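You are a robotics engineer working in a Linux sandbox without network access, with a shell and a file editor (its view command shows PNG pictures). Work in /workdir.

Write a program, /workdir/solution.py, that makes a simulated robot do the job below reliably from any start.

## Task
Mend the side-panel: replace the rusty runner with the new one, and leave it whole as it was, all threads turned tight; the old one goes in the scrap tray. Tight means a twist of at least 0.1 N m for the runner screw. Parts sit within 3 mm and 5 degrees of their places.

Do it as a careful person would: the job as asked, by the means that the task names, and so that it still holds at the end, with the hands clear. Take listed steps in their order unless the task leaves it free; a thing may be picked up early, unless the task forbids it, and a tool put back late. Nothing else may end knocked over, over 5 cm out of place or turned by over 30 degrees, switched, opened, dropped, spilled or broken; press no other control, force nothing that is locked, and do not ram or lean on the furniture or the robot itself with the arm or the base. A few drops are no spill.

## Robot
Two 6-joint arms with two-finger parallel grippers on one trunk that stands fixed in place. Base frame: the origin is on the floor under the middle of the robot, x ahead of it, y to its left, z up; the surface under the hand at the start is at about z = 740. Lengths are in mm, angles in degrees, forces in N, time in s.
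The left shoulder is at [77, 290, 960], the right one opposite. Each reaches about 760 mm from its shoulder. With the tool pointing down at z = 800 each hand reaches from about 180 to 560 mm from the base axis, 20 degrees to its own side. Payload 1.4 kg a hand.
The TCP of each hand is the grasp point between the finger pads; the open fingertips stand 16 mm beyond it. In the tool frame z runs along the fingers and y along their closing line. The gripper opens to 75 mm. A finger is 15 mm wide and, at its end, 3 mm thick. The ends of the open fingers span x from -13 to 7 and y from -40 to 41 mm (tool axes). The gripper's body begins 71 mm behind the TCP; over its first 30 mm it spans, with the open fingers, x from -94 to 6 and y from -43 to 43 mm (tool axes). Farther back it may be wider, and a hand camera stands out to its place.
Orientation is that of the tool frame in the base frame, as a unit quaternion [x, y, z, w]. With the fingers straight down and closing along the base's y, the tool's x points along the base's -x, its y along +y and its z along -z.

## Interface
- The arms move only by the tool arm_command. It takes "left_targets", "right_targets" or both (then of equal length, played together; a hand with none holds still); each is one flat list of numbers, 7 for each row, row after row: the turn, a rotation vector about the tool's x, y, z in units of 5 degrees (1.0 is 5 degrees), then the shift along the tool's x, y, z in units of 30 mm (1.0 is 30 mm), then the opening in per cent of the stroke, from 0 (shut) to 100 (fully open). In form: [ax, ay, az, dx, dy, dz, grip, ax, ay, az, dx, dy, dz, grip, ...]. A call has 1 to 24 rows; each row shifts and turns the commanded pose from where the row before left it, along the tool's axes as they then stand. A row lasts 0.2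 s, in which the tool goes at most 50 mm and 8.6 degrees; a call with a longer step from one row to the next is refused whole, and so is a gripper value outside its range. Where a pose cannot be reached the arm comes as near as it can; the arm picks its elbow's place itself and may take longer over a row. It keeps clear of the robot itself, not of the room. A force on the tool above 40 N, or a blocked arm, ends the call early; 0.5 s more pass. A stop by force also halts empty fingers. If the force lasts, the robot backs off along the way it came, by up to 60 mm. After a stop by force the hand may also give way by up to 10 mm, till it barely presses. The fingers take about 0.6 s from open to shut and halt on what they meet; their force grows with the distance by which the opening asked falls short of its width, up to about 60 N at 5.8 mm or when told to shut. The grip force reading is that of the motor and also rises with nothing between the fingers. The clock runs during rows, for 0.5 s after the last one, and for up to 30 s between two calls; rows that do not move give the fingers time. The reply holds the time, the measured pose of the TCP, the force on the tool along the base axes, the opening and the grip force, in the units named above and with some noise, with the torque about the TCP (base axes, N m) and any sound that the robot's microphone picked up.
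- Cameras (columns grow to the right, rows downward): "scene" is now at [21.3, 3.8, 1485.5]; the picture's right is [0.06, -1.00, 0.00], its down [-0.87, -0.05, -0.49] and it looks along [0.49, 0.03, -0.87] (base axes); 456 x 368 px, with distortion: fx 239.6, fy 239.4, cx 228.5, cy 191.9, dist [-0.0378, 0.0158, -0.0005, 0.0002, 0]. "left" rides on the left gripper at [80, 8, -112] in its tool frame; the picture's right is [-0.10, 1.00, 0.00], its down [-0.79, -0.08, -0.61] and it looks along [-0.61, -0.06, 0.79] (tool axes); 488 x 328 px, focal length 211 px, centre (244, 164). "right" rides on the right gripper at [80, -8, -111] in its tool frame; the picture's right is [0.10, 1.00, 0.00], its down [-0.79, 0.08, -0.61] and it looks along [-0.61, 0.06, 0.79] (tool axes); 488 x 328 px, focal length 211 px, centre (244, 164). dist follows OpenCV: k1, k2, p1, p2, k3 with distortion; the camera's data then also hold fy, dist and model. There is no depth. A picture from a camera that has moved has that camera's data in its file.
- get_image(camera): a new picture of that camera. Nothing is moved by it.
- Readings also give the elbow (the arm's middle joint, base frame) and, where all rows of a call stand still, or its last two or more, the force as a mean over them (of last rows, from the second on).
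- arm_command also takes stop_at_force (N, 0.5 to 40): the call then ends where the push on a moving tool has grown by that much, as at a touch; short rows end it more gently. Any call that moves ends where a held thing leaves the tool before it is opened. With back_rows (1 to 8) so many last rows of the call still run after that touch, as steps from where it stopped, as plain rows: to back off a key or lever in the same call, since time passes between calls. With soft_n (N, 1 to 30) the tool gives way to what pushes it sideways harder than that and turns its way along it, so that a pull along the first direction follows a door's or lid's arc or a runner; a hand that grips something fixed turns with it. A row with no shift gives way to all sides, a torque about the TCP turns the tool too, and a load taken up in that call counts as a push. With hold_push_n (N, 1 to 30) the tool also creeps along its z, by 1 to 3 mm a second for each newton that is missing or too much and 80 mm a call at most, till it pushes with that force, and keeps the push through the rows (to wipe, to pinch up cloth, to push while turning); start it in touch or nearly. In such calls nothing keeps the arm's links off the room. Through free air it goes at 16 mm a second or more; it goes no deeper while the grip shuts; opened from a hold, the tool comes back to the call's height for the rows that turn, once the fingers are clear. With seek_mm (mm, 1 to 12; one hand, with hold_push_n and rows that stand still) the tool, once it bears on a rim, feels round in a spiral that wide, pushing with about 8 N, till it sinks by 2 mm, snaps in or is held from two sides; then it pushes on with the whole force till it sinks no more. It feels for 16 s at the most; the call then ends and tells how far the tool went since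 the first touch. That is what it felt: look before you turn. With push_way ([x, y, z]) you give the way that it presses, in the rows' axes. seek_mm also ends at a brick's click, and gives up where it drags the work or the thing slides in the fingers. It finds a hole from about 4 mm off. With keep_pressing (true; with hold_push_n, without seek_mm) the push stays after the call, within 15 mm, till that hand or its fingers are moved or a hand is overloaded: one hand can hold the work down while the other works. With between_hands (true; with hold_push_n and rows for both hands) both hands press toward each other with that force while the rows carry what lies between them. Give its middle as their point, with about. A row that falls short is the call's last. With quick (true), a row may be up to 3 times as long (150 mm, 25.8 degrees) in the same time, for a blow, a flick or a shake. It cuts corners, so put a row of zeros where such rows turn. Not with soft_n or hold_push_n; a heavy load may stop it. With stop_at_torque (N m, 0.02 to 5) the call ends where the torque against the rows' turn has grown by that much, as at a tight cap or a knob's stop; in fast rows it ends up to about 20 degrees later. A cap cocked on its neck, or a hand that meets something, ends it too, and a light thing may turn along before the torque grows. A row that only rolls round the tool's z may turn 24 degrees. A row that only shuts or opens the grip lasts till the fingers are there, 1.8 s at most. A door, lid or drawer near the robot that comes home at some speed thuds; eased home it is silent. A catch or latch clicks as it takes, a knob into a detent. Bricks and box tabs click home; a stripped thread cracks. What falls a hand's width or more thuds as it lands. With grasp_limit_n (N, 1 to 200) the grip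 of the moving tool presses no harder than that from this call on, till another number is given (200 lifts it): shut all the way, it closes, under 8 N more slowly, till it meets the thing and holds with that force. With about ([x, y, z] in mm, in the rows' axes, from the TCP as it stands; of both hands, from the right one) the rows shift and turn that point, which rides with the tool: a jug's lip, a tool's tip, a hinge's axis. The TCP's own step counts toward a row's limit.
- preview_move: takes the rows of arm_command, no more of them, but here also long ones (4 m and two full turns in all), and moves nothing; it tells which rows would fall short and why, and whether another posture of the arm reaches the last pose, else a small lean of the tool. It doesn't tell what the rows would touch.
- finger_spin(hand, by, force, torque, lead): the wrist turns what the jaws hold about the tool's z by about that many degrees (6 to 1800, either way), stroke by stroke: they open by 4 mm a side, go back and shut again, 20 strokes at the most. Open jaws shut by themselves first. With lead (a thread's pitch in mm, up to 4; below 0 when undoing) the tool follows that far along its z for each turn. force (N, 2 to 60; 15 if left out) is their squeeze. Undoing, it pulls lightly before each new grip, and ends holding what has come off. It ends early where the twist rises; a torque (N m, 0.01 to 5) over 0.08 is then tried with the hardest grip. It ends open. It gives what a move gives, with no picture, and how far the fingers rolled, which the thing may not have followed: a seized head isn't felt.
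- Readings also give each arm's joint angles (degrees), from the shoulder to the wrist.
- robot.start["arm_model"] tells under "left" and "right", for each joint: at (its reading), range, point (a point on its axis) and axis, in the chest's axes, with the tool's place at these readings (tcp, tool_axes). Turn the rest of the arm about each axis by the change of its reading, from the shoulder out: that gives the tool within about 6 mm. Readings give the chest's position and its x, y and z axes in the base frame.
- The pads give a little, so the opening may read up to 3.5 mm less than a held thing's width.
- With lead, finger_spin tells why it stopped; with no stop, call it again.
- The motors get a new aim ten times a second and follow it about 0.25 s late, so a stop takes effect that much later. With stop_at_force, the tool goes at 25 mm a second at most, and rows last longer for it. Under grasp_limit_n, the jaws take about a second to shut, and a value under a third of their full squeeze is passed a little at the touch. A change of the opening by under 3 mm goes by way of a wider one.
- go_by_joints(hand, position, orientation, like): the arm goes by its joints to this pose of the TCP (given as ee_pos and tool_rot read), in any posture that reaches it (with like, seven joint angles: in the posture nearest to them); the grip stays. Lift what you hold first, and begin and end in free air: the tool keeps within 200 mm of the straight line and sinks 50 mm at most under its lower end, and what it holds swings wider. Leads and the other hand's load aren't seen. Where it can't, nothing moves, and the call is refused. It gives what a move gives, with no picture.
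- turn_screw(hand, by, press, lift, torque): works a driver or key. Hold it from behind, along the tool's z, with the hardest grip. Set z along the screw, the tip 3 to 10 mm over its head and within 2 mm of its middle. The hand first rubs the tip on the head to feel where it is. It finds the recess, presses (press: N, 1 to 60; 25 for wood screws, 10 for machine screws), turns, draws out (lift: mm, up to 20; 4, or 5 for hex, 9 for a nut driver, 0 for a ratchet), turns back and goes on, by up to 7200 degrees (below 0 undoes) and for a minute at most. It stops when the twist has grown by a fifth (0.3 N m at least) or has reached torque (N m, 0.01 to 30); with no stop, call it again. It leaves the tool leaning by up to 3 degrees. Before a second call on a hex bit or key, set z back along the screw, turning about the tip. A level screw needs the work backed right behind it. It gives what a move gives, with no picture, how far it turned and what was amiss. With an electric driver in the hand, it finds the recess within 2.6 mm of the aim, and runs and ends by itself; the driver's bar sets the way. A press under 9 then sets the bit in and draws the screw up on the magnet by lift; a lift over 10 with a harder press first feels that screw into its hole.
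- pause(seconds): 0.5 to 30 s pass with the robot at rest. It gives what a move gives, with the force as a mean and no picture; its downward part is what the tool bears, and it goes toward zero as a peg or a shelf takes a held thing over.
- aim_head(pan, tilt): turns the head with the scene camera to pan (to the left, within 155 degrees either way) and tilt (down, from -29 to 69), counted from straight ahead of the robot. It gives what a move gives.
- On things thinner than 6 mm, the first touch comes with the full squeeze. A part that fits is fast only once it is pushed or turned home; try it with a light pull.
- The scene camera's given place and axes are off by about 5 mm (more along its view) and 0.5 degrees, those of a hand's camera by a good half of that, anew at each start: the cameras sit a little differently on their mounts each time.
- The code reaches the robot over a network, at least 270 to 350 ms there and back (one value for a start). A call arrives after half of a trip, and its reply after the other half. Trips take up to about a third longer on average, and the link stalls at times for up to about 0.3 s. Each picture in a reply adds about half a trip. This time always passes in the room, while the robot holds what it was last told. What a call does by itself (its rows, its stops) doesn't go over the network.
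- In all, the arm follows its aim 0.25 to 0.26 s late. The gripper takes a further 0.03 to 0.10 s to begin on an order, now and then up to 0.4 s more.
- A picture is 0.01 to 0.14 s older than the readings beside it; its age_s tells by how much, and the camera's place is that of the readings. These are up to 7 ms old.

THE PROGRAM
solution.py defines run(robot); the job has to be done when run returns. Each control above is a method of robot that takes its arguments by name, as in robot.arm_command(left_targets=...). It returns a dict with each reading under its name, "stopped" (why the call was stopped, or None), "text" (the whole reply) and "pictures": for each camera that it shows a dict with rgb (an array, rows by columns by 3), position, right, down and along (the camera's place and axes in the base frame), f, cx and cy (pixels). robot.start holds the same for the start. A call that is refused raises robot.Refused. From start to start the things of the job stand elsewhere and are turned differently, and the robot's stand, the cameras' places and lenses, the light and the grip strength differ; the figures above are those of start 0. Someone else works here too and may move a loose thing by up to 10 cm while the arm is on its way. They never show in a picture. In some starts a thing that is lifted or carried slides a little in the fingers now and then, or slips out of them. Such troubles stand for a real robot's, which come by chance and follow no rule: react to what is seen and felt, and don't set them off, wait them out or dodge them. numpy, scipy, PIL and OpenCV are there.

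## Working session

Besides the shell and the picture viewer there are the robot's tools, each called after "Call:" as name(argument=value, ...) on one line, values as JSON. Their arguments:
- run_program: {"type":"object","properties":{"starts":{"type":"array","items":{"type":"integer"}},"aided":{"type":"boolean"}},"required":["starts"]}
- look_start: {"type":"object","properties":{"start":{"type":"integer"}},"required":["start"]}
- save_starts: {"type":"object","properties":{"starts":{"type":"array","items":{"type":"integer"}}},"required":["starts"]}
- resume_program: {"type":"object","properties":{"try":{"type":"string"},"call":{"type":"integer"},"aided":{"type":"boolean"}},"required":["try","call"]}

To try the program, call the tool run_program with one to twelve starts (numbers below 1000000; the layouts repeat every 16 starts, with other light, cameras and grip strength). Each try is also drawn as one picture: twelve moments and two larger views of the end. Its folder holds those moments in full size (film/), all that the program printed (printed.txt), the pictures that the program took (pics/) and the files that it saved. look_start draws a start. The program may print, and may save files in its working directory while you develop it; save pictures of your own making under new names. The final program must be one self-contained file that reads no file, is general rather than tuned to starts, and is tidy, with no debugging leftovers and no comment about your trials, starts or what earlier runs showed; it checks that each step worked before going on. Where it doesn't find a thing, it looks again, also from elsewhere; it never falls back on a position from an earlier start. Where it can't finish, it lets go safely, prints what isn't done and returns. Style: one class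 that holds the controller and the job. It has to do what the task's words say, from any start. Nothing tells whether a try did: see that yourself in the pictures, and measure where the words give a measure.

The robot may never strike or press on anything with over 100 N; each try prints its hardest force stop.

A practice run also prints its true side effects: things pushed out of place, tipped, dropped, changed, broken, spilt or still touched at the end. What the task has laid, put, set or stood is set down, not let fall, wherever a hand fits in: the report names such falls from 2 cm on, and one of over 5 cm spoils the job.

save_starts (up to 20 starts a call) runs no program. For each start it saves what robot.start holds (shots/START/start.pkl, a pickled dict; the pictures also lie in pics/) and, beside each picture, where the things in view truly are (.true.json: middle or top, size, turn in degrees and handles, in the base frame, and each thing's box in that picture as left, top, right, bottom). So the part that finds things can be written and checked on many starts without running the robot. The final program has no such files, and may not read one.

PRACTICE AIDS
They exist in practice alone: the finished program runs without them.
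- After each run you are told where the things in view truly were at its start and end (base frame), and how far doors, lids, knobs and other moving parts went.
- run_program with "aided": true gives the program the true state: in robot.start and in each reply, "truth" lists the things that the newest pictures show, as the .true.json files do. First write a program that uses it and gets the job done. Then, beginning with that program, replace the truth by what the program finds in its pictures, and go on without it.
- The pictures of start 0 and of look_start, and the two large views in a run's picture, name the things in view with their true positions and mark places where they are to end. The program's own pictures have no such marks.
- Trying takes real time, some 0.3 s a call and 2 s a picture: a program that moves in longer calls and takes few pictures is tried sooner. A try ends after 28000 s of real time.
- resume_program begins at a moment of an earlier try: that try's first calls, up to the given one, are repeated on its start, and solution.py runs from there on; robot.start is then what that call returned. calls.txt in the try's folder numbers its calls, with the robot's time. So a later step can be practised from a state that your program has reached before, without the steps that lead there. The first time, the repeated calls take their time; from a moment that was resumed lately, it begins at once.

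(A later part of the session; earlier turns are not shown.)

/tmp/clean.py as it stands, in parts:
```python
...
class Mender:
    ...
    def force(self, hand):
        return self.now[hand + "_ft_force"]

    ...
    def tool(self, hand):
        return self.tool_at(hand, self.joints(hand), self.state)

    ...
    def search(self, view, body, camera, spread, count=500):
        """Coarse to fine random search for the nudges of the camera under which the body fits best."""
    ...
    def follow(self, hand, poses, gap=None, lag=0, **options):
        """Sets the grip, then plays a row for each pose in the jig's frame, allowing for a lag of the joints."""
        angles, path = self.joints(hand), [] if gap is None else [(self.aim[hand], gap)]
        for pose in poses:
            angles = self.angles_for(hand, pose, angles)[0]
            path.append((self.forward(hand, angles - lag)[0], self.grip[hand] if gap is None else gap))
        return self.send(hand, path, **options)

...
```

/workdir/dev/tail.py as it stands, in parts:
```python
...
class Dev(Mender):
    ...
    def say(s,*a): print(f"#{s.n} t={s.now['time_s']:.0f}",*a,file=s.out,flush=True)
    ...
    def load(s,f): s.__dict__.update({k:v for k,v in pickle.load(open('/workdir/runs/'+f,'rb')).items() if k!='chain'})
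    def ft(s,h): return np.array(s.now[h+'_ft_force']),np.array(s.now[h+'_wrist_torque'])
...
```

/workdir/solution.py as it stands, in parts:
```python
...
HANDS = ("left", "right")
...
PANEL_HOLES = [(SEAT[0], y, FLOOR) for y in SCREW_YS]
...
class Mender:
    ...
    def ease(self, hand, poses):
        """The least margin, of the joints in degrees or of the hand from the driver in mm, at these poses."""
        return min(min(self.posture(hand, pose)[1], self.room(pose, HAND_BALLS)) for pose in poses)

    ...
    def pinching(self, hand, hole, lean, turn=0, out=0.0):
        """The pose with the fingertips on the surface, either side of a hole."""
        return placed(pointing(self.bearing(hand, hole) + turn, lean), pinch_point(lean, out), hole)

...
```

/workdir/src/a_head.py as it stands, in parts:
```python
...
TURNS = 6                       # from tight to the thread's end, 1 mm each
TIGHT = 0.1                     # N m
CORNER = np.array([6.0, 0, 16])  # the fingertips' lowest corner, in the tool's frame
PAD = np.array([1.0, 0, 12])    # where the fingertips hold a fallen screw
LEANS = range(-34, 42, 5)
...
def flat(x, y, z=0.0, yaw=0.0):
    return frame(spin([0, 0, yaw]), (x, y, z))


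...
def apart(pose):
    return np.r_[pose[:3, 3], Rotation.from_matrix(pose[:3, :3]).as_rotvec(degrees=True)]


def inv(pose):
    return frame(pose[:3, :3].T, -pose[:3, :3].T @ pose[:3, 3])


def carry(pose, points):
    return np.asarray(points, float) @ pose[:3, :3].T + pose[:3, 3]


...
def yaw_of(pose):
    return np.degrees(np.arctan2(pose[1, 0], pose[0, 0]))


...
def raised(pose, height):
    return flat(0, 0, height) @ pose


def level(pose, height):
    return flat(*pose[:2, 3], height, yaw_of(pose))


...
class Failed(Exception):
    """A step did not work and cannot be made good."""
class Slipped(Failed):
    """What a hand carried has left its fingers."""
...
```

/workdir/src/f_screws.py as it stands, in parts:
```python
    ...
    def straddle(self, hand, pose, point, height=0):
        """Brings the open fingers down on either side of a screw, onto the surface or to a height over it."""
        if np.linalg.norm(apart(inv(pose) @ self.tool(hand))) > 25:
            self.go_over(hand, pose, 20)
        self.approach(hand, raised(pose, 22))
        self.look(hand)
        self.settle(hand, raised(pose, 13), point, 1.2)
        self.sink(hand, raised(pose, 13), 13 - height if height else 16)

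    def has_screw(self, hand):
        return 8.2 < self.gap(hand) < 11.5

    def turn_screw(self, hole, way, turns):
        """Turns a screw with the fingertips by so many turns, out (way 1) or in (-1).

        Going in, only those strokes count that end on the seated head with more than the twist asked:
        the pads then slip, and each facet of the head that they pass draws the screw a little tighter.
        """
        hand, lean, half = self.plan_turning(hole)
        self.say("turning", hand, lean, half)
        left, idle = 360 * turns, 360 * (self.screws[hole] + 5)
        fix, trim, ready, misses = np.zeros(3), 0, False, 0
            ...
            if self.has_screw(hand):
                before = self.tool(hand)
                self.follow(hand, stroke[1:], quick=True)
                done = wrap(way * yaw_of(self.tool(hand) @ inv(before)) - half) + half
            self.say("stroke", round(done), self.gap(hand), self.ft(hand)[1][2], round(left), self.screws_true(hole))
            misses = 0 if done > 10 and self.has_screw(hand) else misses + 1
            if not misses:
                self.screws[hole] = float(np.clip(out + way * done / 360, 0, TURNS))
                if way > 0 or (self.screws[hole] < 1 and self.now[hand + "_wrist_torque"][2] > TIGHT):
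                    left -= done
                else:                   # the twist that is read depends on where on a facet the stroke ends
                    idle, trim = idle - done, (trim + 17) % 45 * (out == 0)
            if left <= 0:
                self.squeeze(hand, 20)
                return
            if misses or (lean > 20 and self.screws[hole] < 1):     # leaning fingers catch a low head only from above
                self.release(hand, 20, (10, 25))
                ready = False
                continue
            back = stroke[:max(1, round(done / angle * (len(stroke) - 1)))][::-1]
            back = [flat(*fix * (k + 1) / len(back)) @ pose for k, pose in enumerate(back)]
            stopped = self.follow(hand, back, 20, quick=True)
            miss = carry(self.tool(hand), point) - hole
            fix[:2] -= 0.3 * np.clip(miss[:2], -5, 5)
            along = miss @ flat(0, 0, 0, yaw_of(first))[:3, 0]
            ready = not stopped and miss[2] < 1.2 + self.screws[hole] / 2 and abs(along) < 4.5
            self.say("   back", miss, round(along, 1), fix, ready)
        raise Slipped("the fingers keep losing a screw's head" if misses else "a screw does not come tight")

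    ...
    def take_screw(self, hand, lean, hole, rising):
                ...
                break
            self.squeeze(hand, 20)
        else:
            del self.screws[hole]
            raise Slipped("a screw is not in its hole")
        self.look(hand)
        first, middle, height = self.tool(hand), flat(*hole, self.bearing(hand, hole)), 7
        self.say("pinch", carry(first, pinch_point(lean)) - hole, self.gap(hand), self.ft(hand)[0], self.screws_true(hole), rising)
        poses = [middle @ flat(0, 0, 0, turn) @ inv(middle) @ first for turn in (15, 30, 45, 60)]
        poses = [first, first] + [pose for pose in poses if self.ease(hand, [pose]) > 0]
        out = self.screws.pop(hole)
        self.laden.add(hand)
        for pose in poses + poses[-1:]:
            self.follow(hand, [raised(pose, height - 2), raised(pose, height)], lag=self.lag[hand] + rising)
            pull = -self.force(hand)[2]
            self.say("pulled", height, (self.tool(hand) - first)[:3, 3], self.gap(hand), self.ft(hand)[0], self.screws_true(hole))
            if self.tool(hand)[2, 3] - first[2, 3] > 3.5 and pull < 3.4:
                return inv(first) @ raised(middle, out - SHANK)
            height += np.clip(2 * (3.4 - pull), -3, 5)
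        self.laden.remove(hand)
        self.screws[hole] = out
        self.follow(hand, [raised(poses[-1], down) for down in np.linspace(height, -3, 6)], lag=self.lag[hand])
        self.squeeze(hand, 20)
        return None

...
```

```bash
cd /workdir; cat > dev/tq3.py <<'EOF'
import sys,re,glob,pickle,numpy as np
from scipy.spatial.transform import Rotation as R
rows=[]
for d in sorted(sum([glob.glob(f'/workdir/runs/{a}_*') for a in sys.argv[1:]],[])):
    T=open(d+'/out.txt').read(); L=pickle.load(open(d+'/log.pkl','rb'))
    for part in T.split('=== STAGE')[1:]:
        if not part.startswith(' tighten'): continue
        plan=re.search(r'turning (\S+) (\S+) (\S+)',part)
        if not plan: continue
        h=plan[1]; tot=0;last=None
        for m in re.finditer(r'#(\d+) t=\d+ stroke (\S+) (\S+) (\S+) (\S+) \[(?:\(\[.*?\], (-?\d+),)?',part):
            n=int(m[1]); e,gap,tq=float(m[2]),float(m[3]),float(m[4])
            if m[6] is None: continue
            y=int(m[6]); before=tot-2160
            if last is None: tot=e
            else:
                c=(last-y)%360
                tot+=c if c<e+40 else c-360
            if before>0 and e>10:
                r0,r1=L[n-1][1],L[n][1]
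                M=R.from_quat(r0[h+'_tool_rot']).as_matrix(); yaw=np.degrees(np.arctan2(M[1,1],M[0,1]))
                rows.append((d[-12:],part[13:18],int(plan[2]),int(plan[3]),before,tot-2160-before,r0[h+'_finger_gap'],gap,tq,(last-yaw)%45,r0[h+'_grasp_force'],r0[h+'_ft_force'],r1[h+'_ft_force'],r0[h+'_ee_pos'][2]))
            last=y
pickle.dump(rows,open('/tmp/rows.pkl','wb'))
for r in rows:
    if r[4]<62: print('%s %s lean%d half%3d  at %3d +%3d gap %.1f>%.1f tq %.2f phase %2d grip %.0f'%r[:11],r[11],r[12])
EOF
python3 dev/tq3.py 030
```

```text
030_start101 first lean14 half100  at  26 + 15 gap 9.2>9.2 tq 0.32 phase 30 grip 60 [-2.2, -0.2, 0.2] [-2.2, -0.4, 0.7]
030_start101 first lean14 half100  at  41 + 47 gap 9.0>9.0 tq 0.37 phase 16 grip 60 [-0.2, -0.3, 0.7] [-1.0, -0.7, 0.4]
030_start101 secon lean14 half100  at  43 + 55 gap 9.0>9.2 tq 0.19 phase  8 grip 60 [-1.3, -0.2, 2.3] [-2.8, -2.1, 0.4]
030_start101 third lean14 half100  at  45 + 64 gap 9.2>8.5 tq 0.06 phase 13 grip 60 [0.5, -1.0, 7.4] [0.9, 2.0, 4.9]
030_start102 first lean14 half100  at  13 + 41 gap 9.2>9.2 tq 0.29 phase 19 grip 52 [-1.1, 0.4, 2.6] [-1.7, -0.6, 2.4]
030_start102 first lean14 half100  at  54 + 33 gap 9.0>9.4 tq 0.16 phase 23 grip 52 [-2.6, -1.0, 1.6] [-1.5, -1.4, 2.2]
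030_start102 secon lean14 half100  at  31 + 40 gap 9.2>9.0 tq 0.35 phase  8 grip 52 [-1.0, -1.4, 1.2] [-4.6, -2.6, 1.2]
030_start102 third lean14 half100  at  24 + 73 gap 9.4>9.2 tq 0.29 phase  5 grip 52 [0.6, 0.0, 3.8] [-0.5, 0.1, 1.2]
030_start103 first lean14 half100  at  30 + 61 gap 9.0>9.0 tq 0.22 phase  7 grip 58 [-1.0, -0.5, 3.1] [0.4, -1.4, 2.0]
030_start103 secon lean14 half 90  at  13 + 71 gap 9.0>9.2 tq 0.11 phase 34 grip 58 [-1.3, 1.0, 0.3] [-1.8, 0.4, 0.6]
030_start106 first lean23 half 50  at  37 +  3 gap 9.0>9.0 tq 0.11 phase 23 grip 58 [-1.9, 0.2, 2.6] [-4.0, -4.0, 1.1]
030_start106 first lean23 half 50  at  40 +  1 gap 9.0>9.0 tq 0.27 phase 20 grip 58 [-3.2, -1.9, 2.2] [-5.0, -3.9, 0.0]
030_start106 first lean23 half 50  at  41 + 36 gap 9.0>9.0 tq 0.35 phase 19 grip 58 [-0.3, 0.3, 4.4] [-3.8, -3.3, 1.1]
030_start106 secon lean14 half100  at  38 + 46 gap 9.0>9.0 tq 0.23 phase 29 grip 58 [-2.5, 2.0, 2.6] [-4.1, 1.7, 1.8]
030_start106 third lean14 half100  at  30 + 84 gap 9.0>9.3 tq 0.26 phase 28 grip 59 [0.5, -0.9, 4.1] [-2.3, 0.2, 0.8]
030_start109 first lean14 half100  at  27 + 27 gap 9.0>9.0 tq 0.16 phase 16 grip 52 [-1.5, 0.6, 2.1] [-3.3, -0.5, 0.0]
030_start109 first lean14 half100  at  54 +  5 gap 8.8>0.0 tq -0.01 phase 34 grip 51 [0.6, -0.1, 1.8] [-0.7, 1.3, -0.7]
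030_start109 first lean14 half100  at  59 + 14 gap 9.0>9.2 tq 0.35 phase 29 grip 51 [-0.5, 0.2, 6.6] [-4.3, -2.2, 4.5]
030_start122 first lean23 half 50  at  32 +  4 gap 9.2>9.0 tq 0.26 phase 32 grip 58 [-1.8, -1.4, 2.9] [-0.2, -0.5, -1.0]
030_start122 first lean23 half 50  at  36 +  1 gap 9.2>9.0 tq 0.30 phase 28 grip 58 [-2.6, -1.7, 4.4] [-5.3, -3.9, 1.9]
030_start122 first lean23 half 50  at  37 +  1 gap 9.0>8.8 tq 0.35 phase 28 grip 58 [-2.1, -1.1, 2.7] [-4.4, -3.2, -1.2]
030_start122 first lean23 half 50  at  38 +  0 gap 9.0>8.8 tq 0.33 phase 27 grip 58 [-0.6, -0.7, 3.0] [-4.1, -3.6, -0.5]
030_start122 first lean23 half 50  at  38 +  1 gap 9.0>6.7 tq 0.00 phase 27 grip 58 [-1.8, -1.2, 3.0] [-3.0, -2.8, -0.2]
030_start122 first lean23 half 50  at  39 +  0 gap 9.0>9.2 tq 0.30 phase 26 grip 58 [1.0, 0.4, 5.3] [-2.1, -2.7, 0.4]
030_start122 first lean23 half 50  at  39 +  1 gap 9.0>9.2 tq 0.29 phase 26 grip 58 [-0.7, -0.1, 5.3] [-2.2, -3.4, 0.0]
030_start122 first lean23 half 50  at  40 +  1 gap 9.0>9.2 tq 0.25 phase 25 grip 58 [0.3, 0.5, 2.9] [-3.1, -2.8, 1.1]
030_start122 first lean23 half 50  at  41 +  2 gap 9.0>9.0 tq 0.26 phase 24 grip 58 [-0.5, 0.3, 4.3] [-0.7, -1.3, -1.8]
030_start122 secon lean14 half100  at  23 + 54 gap 9.4>9.2 tq 0.20 phase  5 grip 58 [-2.4, 2.5, 2.1] [-1.6, 0.4, -0.3]
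030_start122 third lean14 half100  at  39 + 69 gap 9.0>9.2 tq 0.15 phase 22 grip 58 [-1.0, -1.0, 2.5] [-3.2, 0.6, 1.0]
030_start125 first lean14 half100  at  25 + 55 gap 9.2>9.2 tq 0.27 phase 27 grip 51 [-3.2, -0.1, 1.4] [-2.6, -1.9, -0.1]
030_start125 secon lean14 half 70  at  53 + 22 gap 9.2>9.0 tq 0.18 phase 39 grip 51 [-2.2, -1.6, 1.2] [0.8, 0.2, 1.9]
030_start125 third lean18 half 50  at  25 +  9 gap 9.2>9.2 tq 0.19 phase  7 grip 51 [-1.0, 0.5, 0.7] [-4.1, 1.2, 0.5]
030_start125 third lean18 half 50  at  34 +  0 gap 9.2>4.1 tq 0.05 phase 43 grip 50 [-1.8, 2.0, 0.7] [-4.3, 1.2, 0.5]
030_start125 third lean18 half 50  at  34 +  1 gap 9.2>9.2 tq 0.13 phase 43 grip 51 [-0.7, 0.0, 2.7] [-0.6, -0.4, -1.0]
030_start125 third lean18 half 50  at  35 +  0 gap 9.2>9.2 tq 0.07 phase 42 grip 52 [-0.8, 1.8, 1.5] [-1.0, 0.7, -0.5]
030_start125 third lean18 half 50  at  35 +  0 gap 9.2>9.2 tq 0.29 phase 42 grip 51 [-2.4, 1.4, -0.1] [-1.2, -0.3, 0.0]
030_start125 third lean18 half 50  at  35 +  1 gap 9.2>9.2 tq 0.32 phase 42 grip 51 [1.6, 0.3, 2.2] [-3.8, -0.2, 2.0]
030_start125 third lean18 half 50  at  36 +  1 gap 9.2>9.2 tq 0.24 phase 41 grip 51 [-0.2, 1.1, -0.2] [-1.5, -1.2, 0.5]
030_start125 third lean18 half 50  at  37 +  0 gap 9.4>9.2 tq 0.25 phase 40 grip 51 [-1.0, 1.2, 0.6] [0.2, -0.4, 0.0]
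030_start125 third lean18 half 50  at  37 +  0 gap 9.2>9.2 tq 0.25 phase 40 grip 51 [-1.2, 1.4, -0.3] [-2.8, 0.7, 0.3]
030_start125 third lean18 half 50  at  37 +  8 gap 9.2>9.0 tq 0.15 phase 40 grip 51 [-1.4, 1.6, -0.3] [-1.5, 1.0, 0.4]
030_start125 third lean18 half 50  at  45 +  0 gap 9.2>9.0 tq 0.14 phase 32 grip 51 [-1.8, 0.7, 0.1] [-4.2, 1.2, 0.0]
030_start125 third lean18 half 50  at  45 +  0 gap 9.2>9.0 tq 0.16 phase 32 grip 51 [-2.8, 2.0, -0.3] [-4.0, 1.4, 0.1]
030_start141 first lean14 half100  at  23 + 11 gap 9.1>9.0 tq 0.11 phase  5 grip 51 [-2.7, -1.3, 0.3] [-2.5, -0.9, -0.5]
030_start141 first lean14 half100  at  34 +  1 gap 9.1>9.0 tq 0.10 phase 39 grip 51 [-2.4, -0.3, 1.3] [1.0, 1.0, 0.3]
030_start141 first lean14 half100  at  35 +  0 gap 9.0>0.0 tq -0.04 phase 38 grip 51 [-0.4, 0.1, 1.2] [-2.8, -0.8, -0.9]
030_start141 first lean14 half100  at  35 + 31 gap 9.1>9.1 tq 0.17 phase 38 grip 51 [-1.4, -0.5, 4.2] [-4.3, -1.4, 0.2]
030_start141 secon lean14 half 70  at  43 + 36 gap 9.0>9.1 tq 0.24 phase 24 grip 51 [-1.3, -0.8, 2.5] [-4.6, -3.2, 1.9]
030_start141 third lean18 half 50  at  31 + 60 gap 9.0>9.1 tq 0.19 phase 36 grip 51 [0.6, -0.9, 9.1] [-5.2, 2.1, 5.2]
/030_start74 first lean23 half 50  at  16 + 22 gap 9.2>9.0 tq 0.21 phase 29 grip 58 [-2.2, -1.0, 2.5] [-2.2, -3.2, 1.0]
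/030_start74 first lean23 half 50  at  38 + 23 gap 9.2>9.2 tq 0.24 phase  7 grip 58 [0.0, -0.5, 3.7] [-1.9, -0.9, -0.4]
/030_start74 first lean23 half 50  at  61 +  1 gap 9.0>9.2 tq 0.16 phase 29 grip 58 [-2.2, -1.4, -0.1] [-4.6, -2.9, 1.0]
/030_start74 secon lean14 half100  at  15 + 82 gap 9.2>9.2 tq 0.18 phase 12 grip 58 [-1.1, 0.5, 1.7] [-2.6, 0.3, 0.6]
/030_start74 third lean14 half100  at  48 +  0 gap 8.8>0.0 tq -0.04 phase  2 grip 58 [0.0, 1.7, 4.8] [-2.3, 1.3, 0.4]
/030_start74 third lean14 half100  at  48 + 48 gap 9.2>9.0 tq 0.14 phase  2 grip 58 [-0.5, 0.4, 2.1] [-0.8, 0.9, 0.4]
/030_start77 first lean14 half100  at  21 + 68 gap 9.4>9.4 tq 0.14 phase  1 grip 51 [-0.9, -0.1, 1.6] [-4.2, -1.1, 1.4]
/030_start77 secon lean14 half 70  at  34 +  1 gap 9.0>0.0 tq -0.03 phase 22 grip 51 [-1.6, -0.2, -0.1] [2.4, 1.1, 1.5]
/030_start77 secon lean14 half 70  at  35 + 39 gap 9.0>9.0 tq 0.26 phase 20 grip 51 [-1.6, -2.6, 2.7] [-0.5, -0.9, 1.7]
/030_start77 third lean18 half 50  at  35 +  3 gap 9.0>0.0 tq 0.02 phase 18 grip 51 [-2.6, 0.8, 1.4] [1.3, -1.0, 0.5]
/030_start77 third lean18 half 50  at  38 + 29 gap 9.0>9.4 tq 0.31 phase 15 grip 51 [0.3, 0.1, 3.8] [-1.1, -0.2, 0.9]
/030_start97 first lean14 half100  at  22 + 73 gap 8.9>9.2 tq 0.19 phase  9 grip 56 [-0.8, -1.4, 3.4] [-3.2, -3.1, 4.2]
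/030_start97 secon lean14 half100  at  32 + 59 gap 9.2>9.2 tq 0.31 phase 34 grip 56 [-1.6, -1.7, 2.4] [-2.1, -3.0, 1.6]
/030_start97 third lean14 half100  at  39 + 57 gap 9.2>9.2 tq 0.31 phase 41 grip 56 [-1.5, 1.3, 2.3] [-0.1, 0.6, 0.4]
```

```bash
cd /workdir; cat > /tmp/rise.py <<'EOF'
import glob,pickle,numpy as np
for d in sorted(glob.glob('runs/030_*')):
    L=[r for n,r in pickle.load(open(d+'/log.pkl','rb')) if 'time_s' in r]
    out=[]
    for h in('left','right'):
        for a,b,c in zip(L,L[1:],L[2:]):
            if a[h+'_finger_gap']<12 and 13<b[h+'_finger_gap']<22 and b[h+'_ee_pos'][2]<805 and np.abs(np.subtract(a[h+'_ee_pos'],b[h+'_ee_pos'])).max()<3 and c['time_s']-b['time_s']<1.7 and c[h+'_finger_gap']>13:
                out.append('%.0f/%.0f'%(c[h+'_ee_pos'][2]-b[h+'_ee_pos'][2],c[h+'_ft_force'][2]))
    print(d[-3:],' '.join(out))
EOF
python3 /tmp/rise.py; cat > /tmp/plan.py <<'EOF'
import sys,pickle,numpy as np
src=open('/workdir/solution.py').read()
ns={}; exec(src,ns); globals().update(ns)
for run in ('030_start122','030_start125'):
    L=pickle.load(open(f'/workdir/runs/{run}/log.pkl','rb'))
    class Rb: start=L[0][1]
    Mender.say=lambda *a:None
    m=Mender(Rb)
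    import glob
    k=sorted(glob.glob(f'/workdir/runs/{run}/keep*.pkl'),key=lambda f:int(f.split('keep')[1][:-4]))[-3]
    m.__dict__.update(pickle.load(open(k,'rb')))
    for hole in PANEL_HOLES:
        print(run,hole)
        for lean in (10,14,18,23,28):
            print('  ',lean,[(half,[round(m.ease(h,[m.pinching(h,hole,lean,t) for t in(-half,0,half)])) for h in HANDS]) for half in (40,50,60,70,80,100)])
EOF
python3 /tmp/plan.py
```

```text
101 16/-0 14/-1 17/0 19/-1 12/-1 9/-1 11/-0 13/-1 0/0 7/-1 15/-1
102 15/-1 12/-1 11/-1 10/-1 -0/1 10/-1 12/-2 12/-1
103 18/-2 18/-1 17/-2 22/-0 18/-0 19/-1 0/-0
106 12/-1 9/-1 7/-1 16/-1 10/-0 12/-0 5/-2 10/-1 -0/-0 17/-0 12/-0 14/-0 15/-1 19/-1 17/-1 19/-1 21/-0 18/-0 15/-1
109 14/-0 10/-1 17/-1 11/-0 5/-1 14/-1 4/-5 11/-1 11/-1
111 17/-1 13/-0 12/-1 10/-2 7/-0 12/-1 -0/4
122 9/-1 9/-1 9/-1 12/-0 11/-1 5/-2 10/-1 9/0 -0/0 8/-1 9/-1 10/-1 11/-1 9/-1 11/-1 12/-0 13/-1 14/-0 12/-2 16/-1 15/-0 14/-1
125 15/-1 11/-1 7/-1 0/-0 6/-2 15/-0
141 13/-1 7/-2 11/-2 8/-1 3/-2 17/-1 10/-1
t74 12/-0 14/-2 6/-2 8/-0 0/1 9/-2 10/-1 9/1 10/-1 8/-2 10/-0 18/-0 13/-1 13/-1 12/0 11/-1
t77 14/-2 9/-0 9/-1 6/-1 0/-0 3/-1 14/-1 10/-1
t97 20/-2 16/-2 14/-1 16/-1 9/-2 12/-1 0/1
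030_start122 (np.float64(-25.0), -85.0, 28.6)
   10 [(40, [-30, -31]), (50, [-30, -31]), (60, [-30, -31]), (70, [-30, -31]), (80, [-31, -31]), (100, [-31, -31])]
   14 [(40, [-6, -6]), (50, [-8, -9]), (60, [-12, -13]), (70, [-17, -19]), (80, [-29, -29]), (100, [-38, -40])]
   18 [(40, [6, 6]), (50, [2, 2]), (60, [-3, -3]), (70, [-9, -9]), (80, [-20, -21]), (100, [-48, -48])]
   23 [(40, [16, 16]), (50, [12, 12]), (60, [6, 6]), (70, [-3, -2]), (80, [-16, -15]), (100, [-28, -27])]
   28 [(40, [25, 25]), (50, [19, 20]), (60, [12, 13]), (70, [2, 3]), (80, [-13, -12]), (100, [-30, -29])]
030_start122 (np.float64(-25.0), 10.0, 28.6)
   10 [(40, [21, -60]), (50, [21, -60]), (60, [20, -61]), (70, [20, -61]), (80, [20, -62]), (100, [12, -63])]
   14 [(40, [27, -48]), (50, [26, -50]), (60, [25, -53]), (70, [23, -56]), (80, [21, -59]), (100, [11, -66])]
   18 [(40, [33, -35]), (50, [31, -40]), (60, [28, -45]), (70, [25, -51]), (80, [22, -57]), (100, [9, -69])]
   23 [(40, [39, -37]), (50, [36, -31]), (60, [33, -36]), (70, [28, -45]), (80, [23, -55]), (100, [7, -73])]
   28 [(40, [45, -29]), (50, [41, -48]), (60, [36, -28]), (70, [31, -39]), (80, [24, -53]), (100, [4, -77])]
030_start122 (np.float64(-25.0), 105.0, 28.6)
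   10 [(40, [37, -116]), (50, [37, -116]), (60, [36, -116]), (70, [36, -116]), (80, [33, -116]), (100, [12, -117])]
   14 [(40, [42, -105]), (50, [41, -107]), (60, [40, -109]), (70, [38, -111]), (80, [31, -114]), (100, [11, -119])]
   18 [(40, [46, -95]), (50, [45, -98]), (60, [43, -102]), (70, [40, -107]), (80, [30, -112]), (100, [9, -122])]
   23 [(40, [52, -80]), (50, [49, -87]), (60, [46, -94]), (70, [39, -101]), (80, [28, -109]), (100, [6, -125])]
   28 [(40, [57, -65]), (50, [54, -75]), (60, [49, -85]), (70, [38, -96]), (80, [26, -107]), (100, [4, -129])]
030_start125 (np.float64(-25.0), -85.0, 28.6)
   10 [(40, [-102, 27]), (50, [-102, 27]), (60, [-102, 27]), (70, [-103, 27]), (80, [-103, 27]), (100, [-103, 14])]
   14 [(40, [-92, 33]), (50, [-93, 32]), (60, [-95, 31]), (70, [-98, 29]), (80, [-100, 28]), (100, [-106, 13])]
   18 [(40, [-81, 38]), (50, [-85, 36]), (60, [-89, 34]), (70, [-93, 32]), (80, [-98, 29]), (100, [-108, 11])]
   23 [(40, [-65, 44]), (50, [-72, 41]), (60, [-80, 38]), (70, [-88, 34]), (80, [-96, 30]), (100, [-112, 9])]
   28 [(40, [-50, 50]), (50, [-60, 46]), (60, [-71, 42]), (70, [-82, 37]), (80, [-93, 28]), (100, [-116, 6])]
030_start125 (np.float64(-25.0), 10.0, 28.6)
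   10 [(40, [-48, 6]), (50, [-48, 6]), (60, [-49, 5]), (70, [-49, 5]), (80, [-50, 5]), (100, [-51, 5])]
   14 [(40, [-35, 14]), (50, [-38, 13]), (60, [-41, 11]), (70, [-44, 9]), (80, [-47, 7]), (100, [-54, 2])]
   18 [(40, [-51, 21]), (50, [-51, 19]), (60, [-51, 16]), (70, [-51, 13]), (80, [-51, 9]), (100, [-58, -1])]
   23 [(40, [-32, 29]), (50, [-49, 26]), (60, [-32, 21]), (70, [-33, 16]), (80, [-43, 10]), (100, [-62, -6])]
   28 [(40, [-4, 36]), (50, [-20, 32]), (60, [-46, 26]), (70, [-28, 20]), (80, [-41, 11]), (100, [-67, -15])]
030_start125 (np.float64(-25.0), 105.0, 28.6)
   10 [(40, [-12, -35]), (50, [-12, -35]), (60, [-12, -35]), (70, [-12, -35]), (80, [-13, -35]), (100, [-14, -35])]
   14 [(40, [2, -53]), (50, [0, -46]), (60, [-2, -46]), (70, [-5, -46]), (80, [-9, -46]), (100, [-21, -46])]
   18 [(40, [11, -30]), (50, [9, -33]), (60, [5, -47]), (70, [0, -37]), (80, [-6, -30]), (100, [-30, -39])]
   23 [(40, [21, -1]), (50, [17, -9]), (60, [12, -30]), (70, [5, -46]), (80, [-3, -31]), (100, [-40, -44])]
   28 [(40, [29, 11]), (50, [24, 4]), (60, [18, -8]), (70, [9, -32]), (80, [-2, -33]), (100, [-28, -50])]
```

```bash
cd /workdir; cat > /tmp/along.py <<'EOF'
import glob,re,numpy as np
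R=[]
for d in sorted(glob.glob('runs/030_*')):
    T=open(d+'/out.txt').read()
    for part in T.split('=== STAGE')[1:]:
        plan=re.search(r'turning (\S+) (\S+) (\S+)',part)
        if not plan: continue
        for m in re.finditer(r'back \[(.*?)\] (\S+) \[(.*?)\] True\n(?:.*STOPPED.*\n)?.*?stroke (\S+) (\S+) (\S+) (\S+) \[(?:\(\[.*?, .*?, (\d+)\])?',part):
            miss=np.array(m[1].split(),float); R.append((part.startswith(' tighten'),int(plan[3]),float(m[2]),miss[2],float(m[5]),float(m[6]),int(m[8] or 0),np.hypot(*miss[:2]),np.abs(np.array(m[3].split(),float)).max()))
R=np.array(R); bad=(R[:,4]<8.2)|(R[:,4]>11.5)
seated=(R[:,0]==1)&(R[:,6]==25)
for name,s in(('seated',seated),('other',~seated)):
    print(name,[(lo,int((s&(R[:,2]>=lo)&(R[:,2]<lo+1)).sum()),int((bad&s&(R[:,2]>=lo)&(R[:,2]<lo+1)).sum())) for lo in range(-5,5)])
print(R[bad].round(1))
for half in sorted(set(R[:,1])): s=R[:,1]==half; print(half,s.sum(),np.percentile(R[s,7],[50,90,100]).round(1),np.percentile(R[s,8],[50,90,100]).round(1))
EOF
python3 /tmp/along.py; grep -c "back .*False" runs/030_*/out.txt; grep -h "back .*False" runs/030_*/out.txt | cut -c1-100 | head -70
```

```text
seated [(-5, 0, 0), (-4, 1, 1), (-3, 2, 0), (-2, 11, 2), (-1, 39, 2), (0, 43, 2), (1, 40, 3), (2, 18, 1), (3, 12, 0), (4, 4, 1)]
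other [(-5, 4, 0), (-4, 28, 0), (-3, 81, 0), (-2, 178, 0), (-1, 255, 0), (0, 198, 0), (1, 55, 0), (2, 30, 0), (3, 21, 0), (4, 5, 0)]
[[  1.  100.   -0.1  -0.6   0.    0.   25.    0.2   6.9]
 [  1.  100.    2.1  -0.9   0.   -0.   25.    3.9   2.9]
 [  1.  100.    1.6  -0.9   0.    0.   25.    2.1   2.6]
 [  1.  100.    1.5  -0.5   6.5  -0.   25.    2.4   1.9]
 [  1.  100.    4.5  -1.2   0.   -0.   25.    5.3   2.3]
 [  1.  100.   -1.6  -0.2   0.   -0.   25.    1.8   6.8]
 [  1.  100.   -1.2  -0.2   0.   -0.   25.    3.4   1.6]
 [  1.   50.    0.1  -0.1   4.1   0.   25.    1.2   4.6]
 [  1.  100.    1.6  -0.4   0.   -0.   25.    2.1   1.1]
 [  1.  100.   -3.5  -0.5   0.   -0.   25.    5.5   5.6]
 [  1.   70.    0.9   0.3   0.   -0.   25.    1.1   1.5]
 [  1.   50.   -0.7  -0.8   0.    0.   25.    0.7   5.3]]
40.0 28 [0.9 1.8 2.8] [2.1 2.6 2.8]
50.0 264 [0.9 2.4 5.7] [ 2.7  4.9 10. ]
70.0 127 [1.1 2.8 4.3] [1.  2.4 3.8]
90.0 57 [1.2 3.2 4.4] [2.6 4.9 5.7]
100.0 549 [1.9 3.8 6.2] [ 2.5  5.4 10. ]
runs/030_start101/out.txt:1
runs/030_start102/out.txt:11
runs/030_start103/out.txt:2
runs/030_start106/out.txt:2
runs/030_start109/out.txt:2
runs/030_start111/out.txt:7
runs/030_start122/out.txt:0
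runs/030_start125/out.txt:2
runs/030_start141/out.txt:13
runs/030_start74/out.txt:2
runs/030_start77/out.txt:1
runs/030_start97/out.txt:11
#508 t=1175    back [ 2.45 -0.96  9.58] -0.1 [-7.64 -0.73  0.  ] False
#342 t=721    back [-2.05  6.57 -1.76] -6.7 [ 0.61 -1.5   0.  ] False
#349 t=736    back [-2.65  5.76 -1.27] -6.3 [ 1.41 -3.    0.  ] False
#356 t=751    back [-2.32  5.13 -1.67] -5.6 [ 2.1 -4.5  0. ] False
#369 t=779    back [ 1.66 -5.72 -1.55] 5.8 [ 2.38 -2.59  0.  ] False
#379 t=801    back [-0.7   6.55 -1.06] -6.0 [ 2.55 -3.03  0.  ] False
#425 t=905    back [-1.17  6.38 -0.06] -5.6 [ 0.35 -1.5   0.  ] False
#506 t=1086    back [ 2.61  6.58 -0.29] -7.1 [-0.78 -1.5   0.  ] False
#513 t=1101    back [1.9  4.41 0.25] -4.8 [-1.35 -2.82  0.  ] False
#520 t=1116    back [ 1.36  4.6  -0.14] -4.8 [-1.76 -4.2   0.  ] False
#548 t=1180    back [-4.97 -2.73  0.1 ] 4.5 [-0.09 -5.9   0.  ] False
#555 t=1195    back [-3.85 -3.86  0.18] 5.1 [ 1.07 -4.74  0.  ] False
#352 t=720    back [-2.83  4.55  0.17] -5.1 [ 0.85 -1.37  0.  ] False
#392 t=814    back [ 0.98 -6.37 -0.85] 4.9 [ 3.11 -3.8   0.  ] False
#689 t=1404    back [-2.88 -4.72 -0.64] 4.9 [-0.38 -3.28  0.  ] False
#697 t=1422    back [-2.22 -4.49 -0.35] 4.6 [ 0.28 -1.93  0.  ] False
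#445 t=945    back [-2.28  3.4   8.55] -4.1 [-0.07 -3.36  0.  ] False
#473 t=1011    back [-3.47 -0.3   8.39] -1.4 [ 0.97 -3.27  0.  ] False
#75 t=174    back [ 2.05 -4.56 -0.87] -5.0 [0.45 0.77 0.  ] False
#100 t=231    back [ 1.52 -4.93 -0.62] -5.2 [1.42 0.45 0.  ] False
#350 t=749    back [-3.77 11.59 -0.69] -12.1 [ 1.13 -1.5   0.  ] False
#360 t=772    back [-2.76  8.85 -0.81] -9.2 [ 2.85 -1.64  0.  ] False
#376 t=808    back [ 0.36  8.84 -1.1 ] -7.9 [4.73 0.08 0.  ] False
#417 t=904    back [-3.98  7.33 -0.18] -8.2 [ 1.19 -1.5   0.  ] False
#428 t=929    back [-3.58  7.65 -0.41] -8.2 [ 2.95 -1.97  0.  ] False
#456 t=927    back [-0.69 -5.72 -0.49] 4.7 [ 1.46 -0.45  0.  ] False
#544 t=1102    back [ 4.58  4.77 -0.62] -5.9 [-1.38 -1.43  0.  ] False
#557 t=1173    back [ 8.2   0.9  -0.43] -8.0 [-1.5  -0.27  0.  ] False
#564 t=1187    back [ 8.01  2.09 -0.57] -8.3 [-3.  -0.9  0. ] False
#571 t=1201    back [ 7.66  0.61 -0.15] -7.4 [-4.5  -1.08  0.  ] False
#578 t=1215    back [ 6.94 -0.12  0.04] -6.5 [-6.   -1.04  0.  ] False
#585 t=1229    back [6.13 0.02 0.32] -5.8 [-7.5  -1.05  0.  ] False
#594 t=1248    back [ 5.11 -0.8  -0.1 ] -4.6 [-9.   -0.81  0.  ] False
#613 t=1286    back [-6.06 -0.08 -0.2 ] 5.7 [-7.79 -2.74  0.  ] False
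#650 t=1356    back [ 10.48 -10.28   0.72] -6.4 [-10.23  -1.18   0.  ] False
#660 t=1379    back [  8.2  -13.83  10.84] -3.1 [-11.73   0.32   0.  ] False
#670 t=1403    back [ 2.04  5.32 11.48] -3.7 [-12.34  -1.18   0.  ] False
#680 t=1426    back [ 2.07  4.49 11.33] -3.5 [-12.96  -2.52   0.  ] False
#688 t=1444    back [ 2.63  3.87 11.5 ] -3.8 [-13.75  -3.68   0.  ] False
#695 t=1459    back [ 1.71  3.18 11.46] -2.7 [-14.26  -4.64   0.  ] False
#651 t=1317    back [ 11.71 -10.69   1.88] 9.8 [-6.69 -2.16  0.  ] False
#660 t=1338    back [ 0.37  5.24 -0.68] -5.3 [-6.8  -3.66  0.  ] False
#396 t=808    back [-0.71  5.04 -0.48] -4.8 [ 0.21 -1.5   0.  ] False
#116 t=268    back [-2.35 -4.8   0.14] -5.1 [0.72 2.79 0.  ] False
#144 t=332    back [ 0.5   6.7  -0.28] 5.3 [2.51 3.3  0.  ] False
#366 t=769    back [-2.37  5.32 -0.6 ] -5.6 [ 0.71 -1.5   0.  ] False
#374 t=786    back [ 0.13 -5.92 -0.92] 4.7 [0.67 0.   0.  ] False
#383 t=806    back [-2.22  4.25 -1.3 ] -4.7 [ 1.34 -1.28  0.  ] False
#396 t=835    back [-1.87  5.67 -0.74] -5.6 [ 2.   -0.65  0.  ] False
#403 t=850    back [ 0.09 -5.87 -0.84] 4.7 [1.98 0.85 0.  ] False
#446 t=950    back [-3.47  5.   -0.86] -5.9 [ 0.37 -0.52  0.  ] False
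#453 t=965    back [-4.18  4.99 -0.65] -6.4 [ 1.63 -2.01  0.  ] False
#463 t=986    back [ 2.69 -5.94 -1.27] 5.9 [ 1.61 -0.93  0.  ] False
#480 t=1026    back [-2.12  5.59 -1.53] -5.3 [2.35 0.57 0.  ] False
```

```bash
cd /workdir; cp -r src dev/src_030; python3 - <<'EOF'
p='src/f_screws.py'; s=open(p).read()
def sub(a,b):
    global s
    assert s.count(a)==1,a
    s=s.replace(a,b)
sub('''        if np.linalg.norm(apart(inv(pose) @ self.tool(hand))) > 25:
            self.go_over''','''        if self.grip[hand] != 20 or np.linalg.norm(apart(inv(pose) @ self.tool(hand))) > 25:
            self.go_over''')
sub('''    def turn_screw(self, hole, way, turns):
''','''    def back_out(self, hand):
        """Lifts the fingers from beside a screw's head, feeling that they aren't wedged and take the panel along."""
        start, first = self.tool(hand), 20 if self.has_screw(hand) else min(self.gap(hand) + 4, 15)
        for gap, turn in ((first, 0), (13, 20), (13, -20), (0, 0)):
            pose = turned(start, carry(start, CORNER), turn)
            self.follow(hand, [pose, pose], gap)
            for height in range(12, 53, 8):
                self.follow(hand, [raised(pose, height)] * 2)
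                self.say("   out", gap, height, round(self.tool(hand)[2, 3] - start[2, 3], 1), self.ft(hand))
                if -self.force(hand)[2] > PULL:
                    break
                if self.tool(hand)[2, 3] > start[2, 3] + 12:
                    return
            self.follow(hand, [pose, pose])
        raise Failed("the fingers are caught in the runner")

    def turn_screw(self, hole, way, turns):
''')
sub('''                if way > 0 or (self.screws[hole] < 1 and self.now[hand + "_wrist_torque"][2] > TIGHT):
                    left -= done
''','''                if way > 0:
                    left -= done
                elif self.screws[hole] < 1 and self.now[hand + "_wrist_torque"][2] > TIGHT:
                    left -= done * half / 100       # short strokes draw less
''')
a=s.index("            if misses or (lean > 20"); b=s.index("        raise Slipped(\"the fingers keep")
s=s[:a]+'''            ready = not misses and half >= 70 and lean < 20      # at a long reach the arm strays when it swings back
            if ready:
                back = stroke[:max(1, round(done / angle * (len(stroke) - 1)))][::-1]
                back = [flat(*fix * (k + 1) / len(back)) @ pose for k, pose in enumerate(back)]
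                stopped = self.follow(hand, back, 20, quick=True)
                miss = carry(self.tool(hand), point) - hole
                fix[:2] -= 0.3 * np.clip(miss[:2], -5, 5)
                along = miss @ flat(0, 0, 0, yaw_of(first))[:3, 0]
                ready = not stopped and miss[2] < 1.2 + self.screws[hole] / 2 and abs(along) < 4.5 - (out < 1)
                self.say("   back", miss, round(along, 1), fix, ready)
            if not ready:
                self.back_out(hand)
'''+s[b:]
sub('''        poses = [middle @ flat(0, 0, 0, turn) @ inv(middle) @ first for turn in (15, 30, 45, 60)]
''','''        poses = [turned(first, hole, turn) for turn in (15, 30, 45, 60)]
''')
sub("> 3.5 and pull < 3.4:","> 3.5 and pull < PULL:")
sub("2 * (3.4 - pull)","2 * (PULL - pull)")
open(p,'w').write(s)
p='src/a_head.py'; s=open(p).read()
sub('''def level(pose''','''def turned(pose, point, yaw):
    """A pose turned about the upright through a point."""
    return flat(*point, yaw) @ inv(flat(*point)) @ pose


def level(pose''')
sub('''TIGHT = 0.1                     # N m
''','''TIGHT = 0.1                     # N m
PULL = 3.4                      # N; more lifts the panel's end
''')
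open(p,'w').write(s)
EOF
grep -n "turned" src/*.py; cat dev/mk.sh; cat dev/e19.py
```

```text
src/a_head.py:3:The screws are turned with the fingertips and wait in the screw stand meanwhile.
src/a_head.py:131:def turned(pose, point, yaw):
src/a_head.py:132:    """A pose turned about the upright through a point."""
src/e_find.py:5:        """Cues from 0 to 1 on a level plane, in axes turned by yaw: rows run along x and columns along y."""
src/f_screws.py:42:            pose = turned(start, carry(start, CORNER), turn)
src/f_screws.py:136:        The pull stays under the panel's weight; a screw that hangs on its last thread is turned meanwhile.
src/f_screws.py:150:        poses = [turned(first, hole, turn) for turn in (15, 30, 45, 60)]
src/h_runners.py:34:        for share, turned, back in product((0.5, 0.1, 0.9), (0.5, 0.1, 0.9), (0, 50, 100)):
src/h_runners.py:35:            via = first + (last - first) * (share, share, turned) - (back, 0, 0)
src/h_runners.py:39:            plans.append((min(margin, 20) - back / 50 - abs(share - turned), way))
#!/bin/bash
cd /workdir; cat src/[a-x]_*.py dev/tail.py dev/$1.py > solution.py; python3 -c "import ast;ast.parse(open('/workdir/solution.py').read())"
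def job(m):
    m.mend()
```

```bash
cd /workdir; sed -i 's/for share, turned, back in/for share, swung, back in/; s/(share, share, turned)/(share, share, swung)/; s/abs(share - turned)/abs(share - swung)/' src/h_runners.py; dev/mk.sh e19
```

```text
(no output)
```

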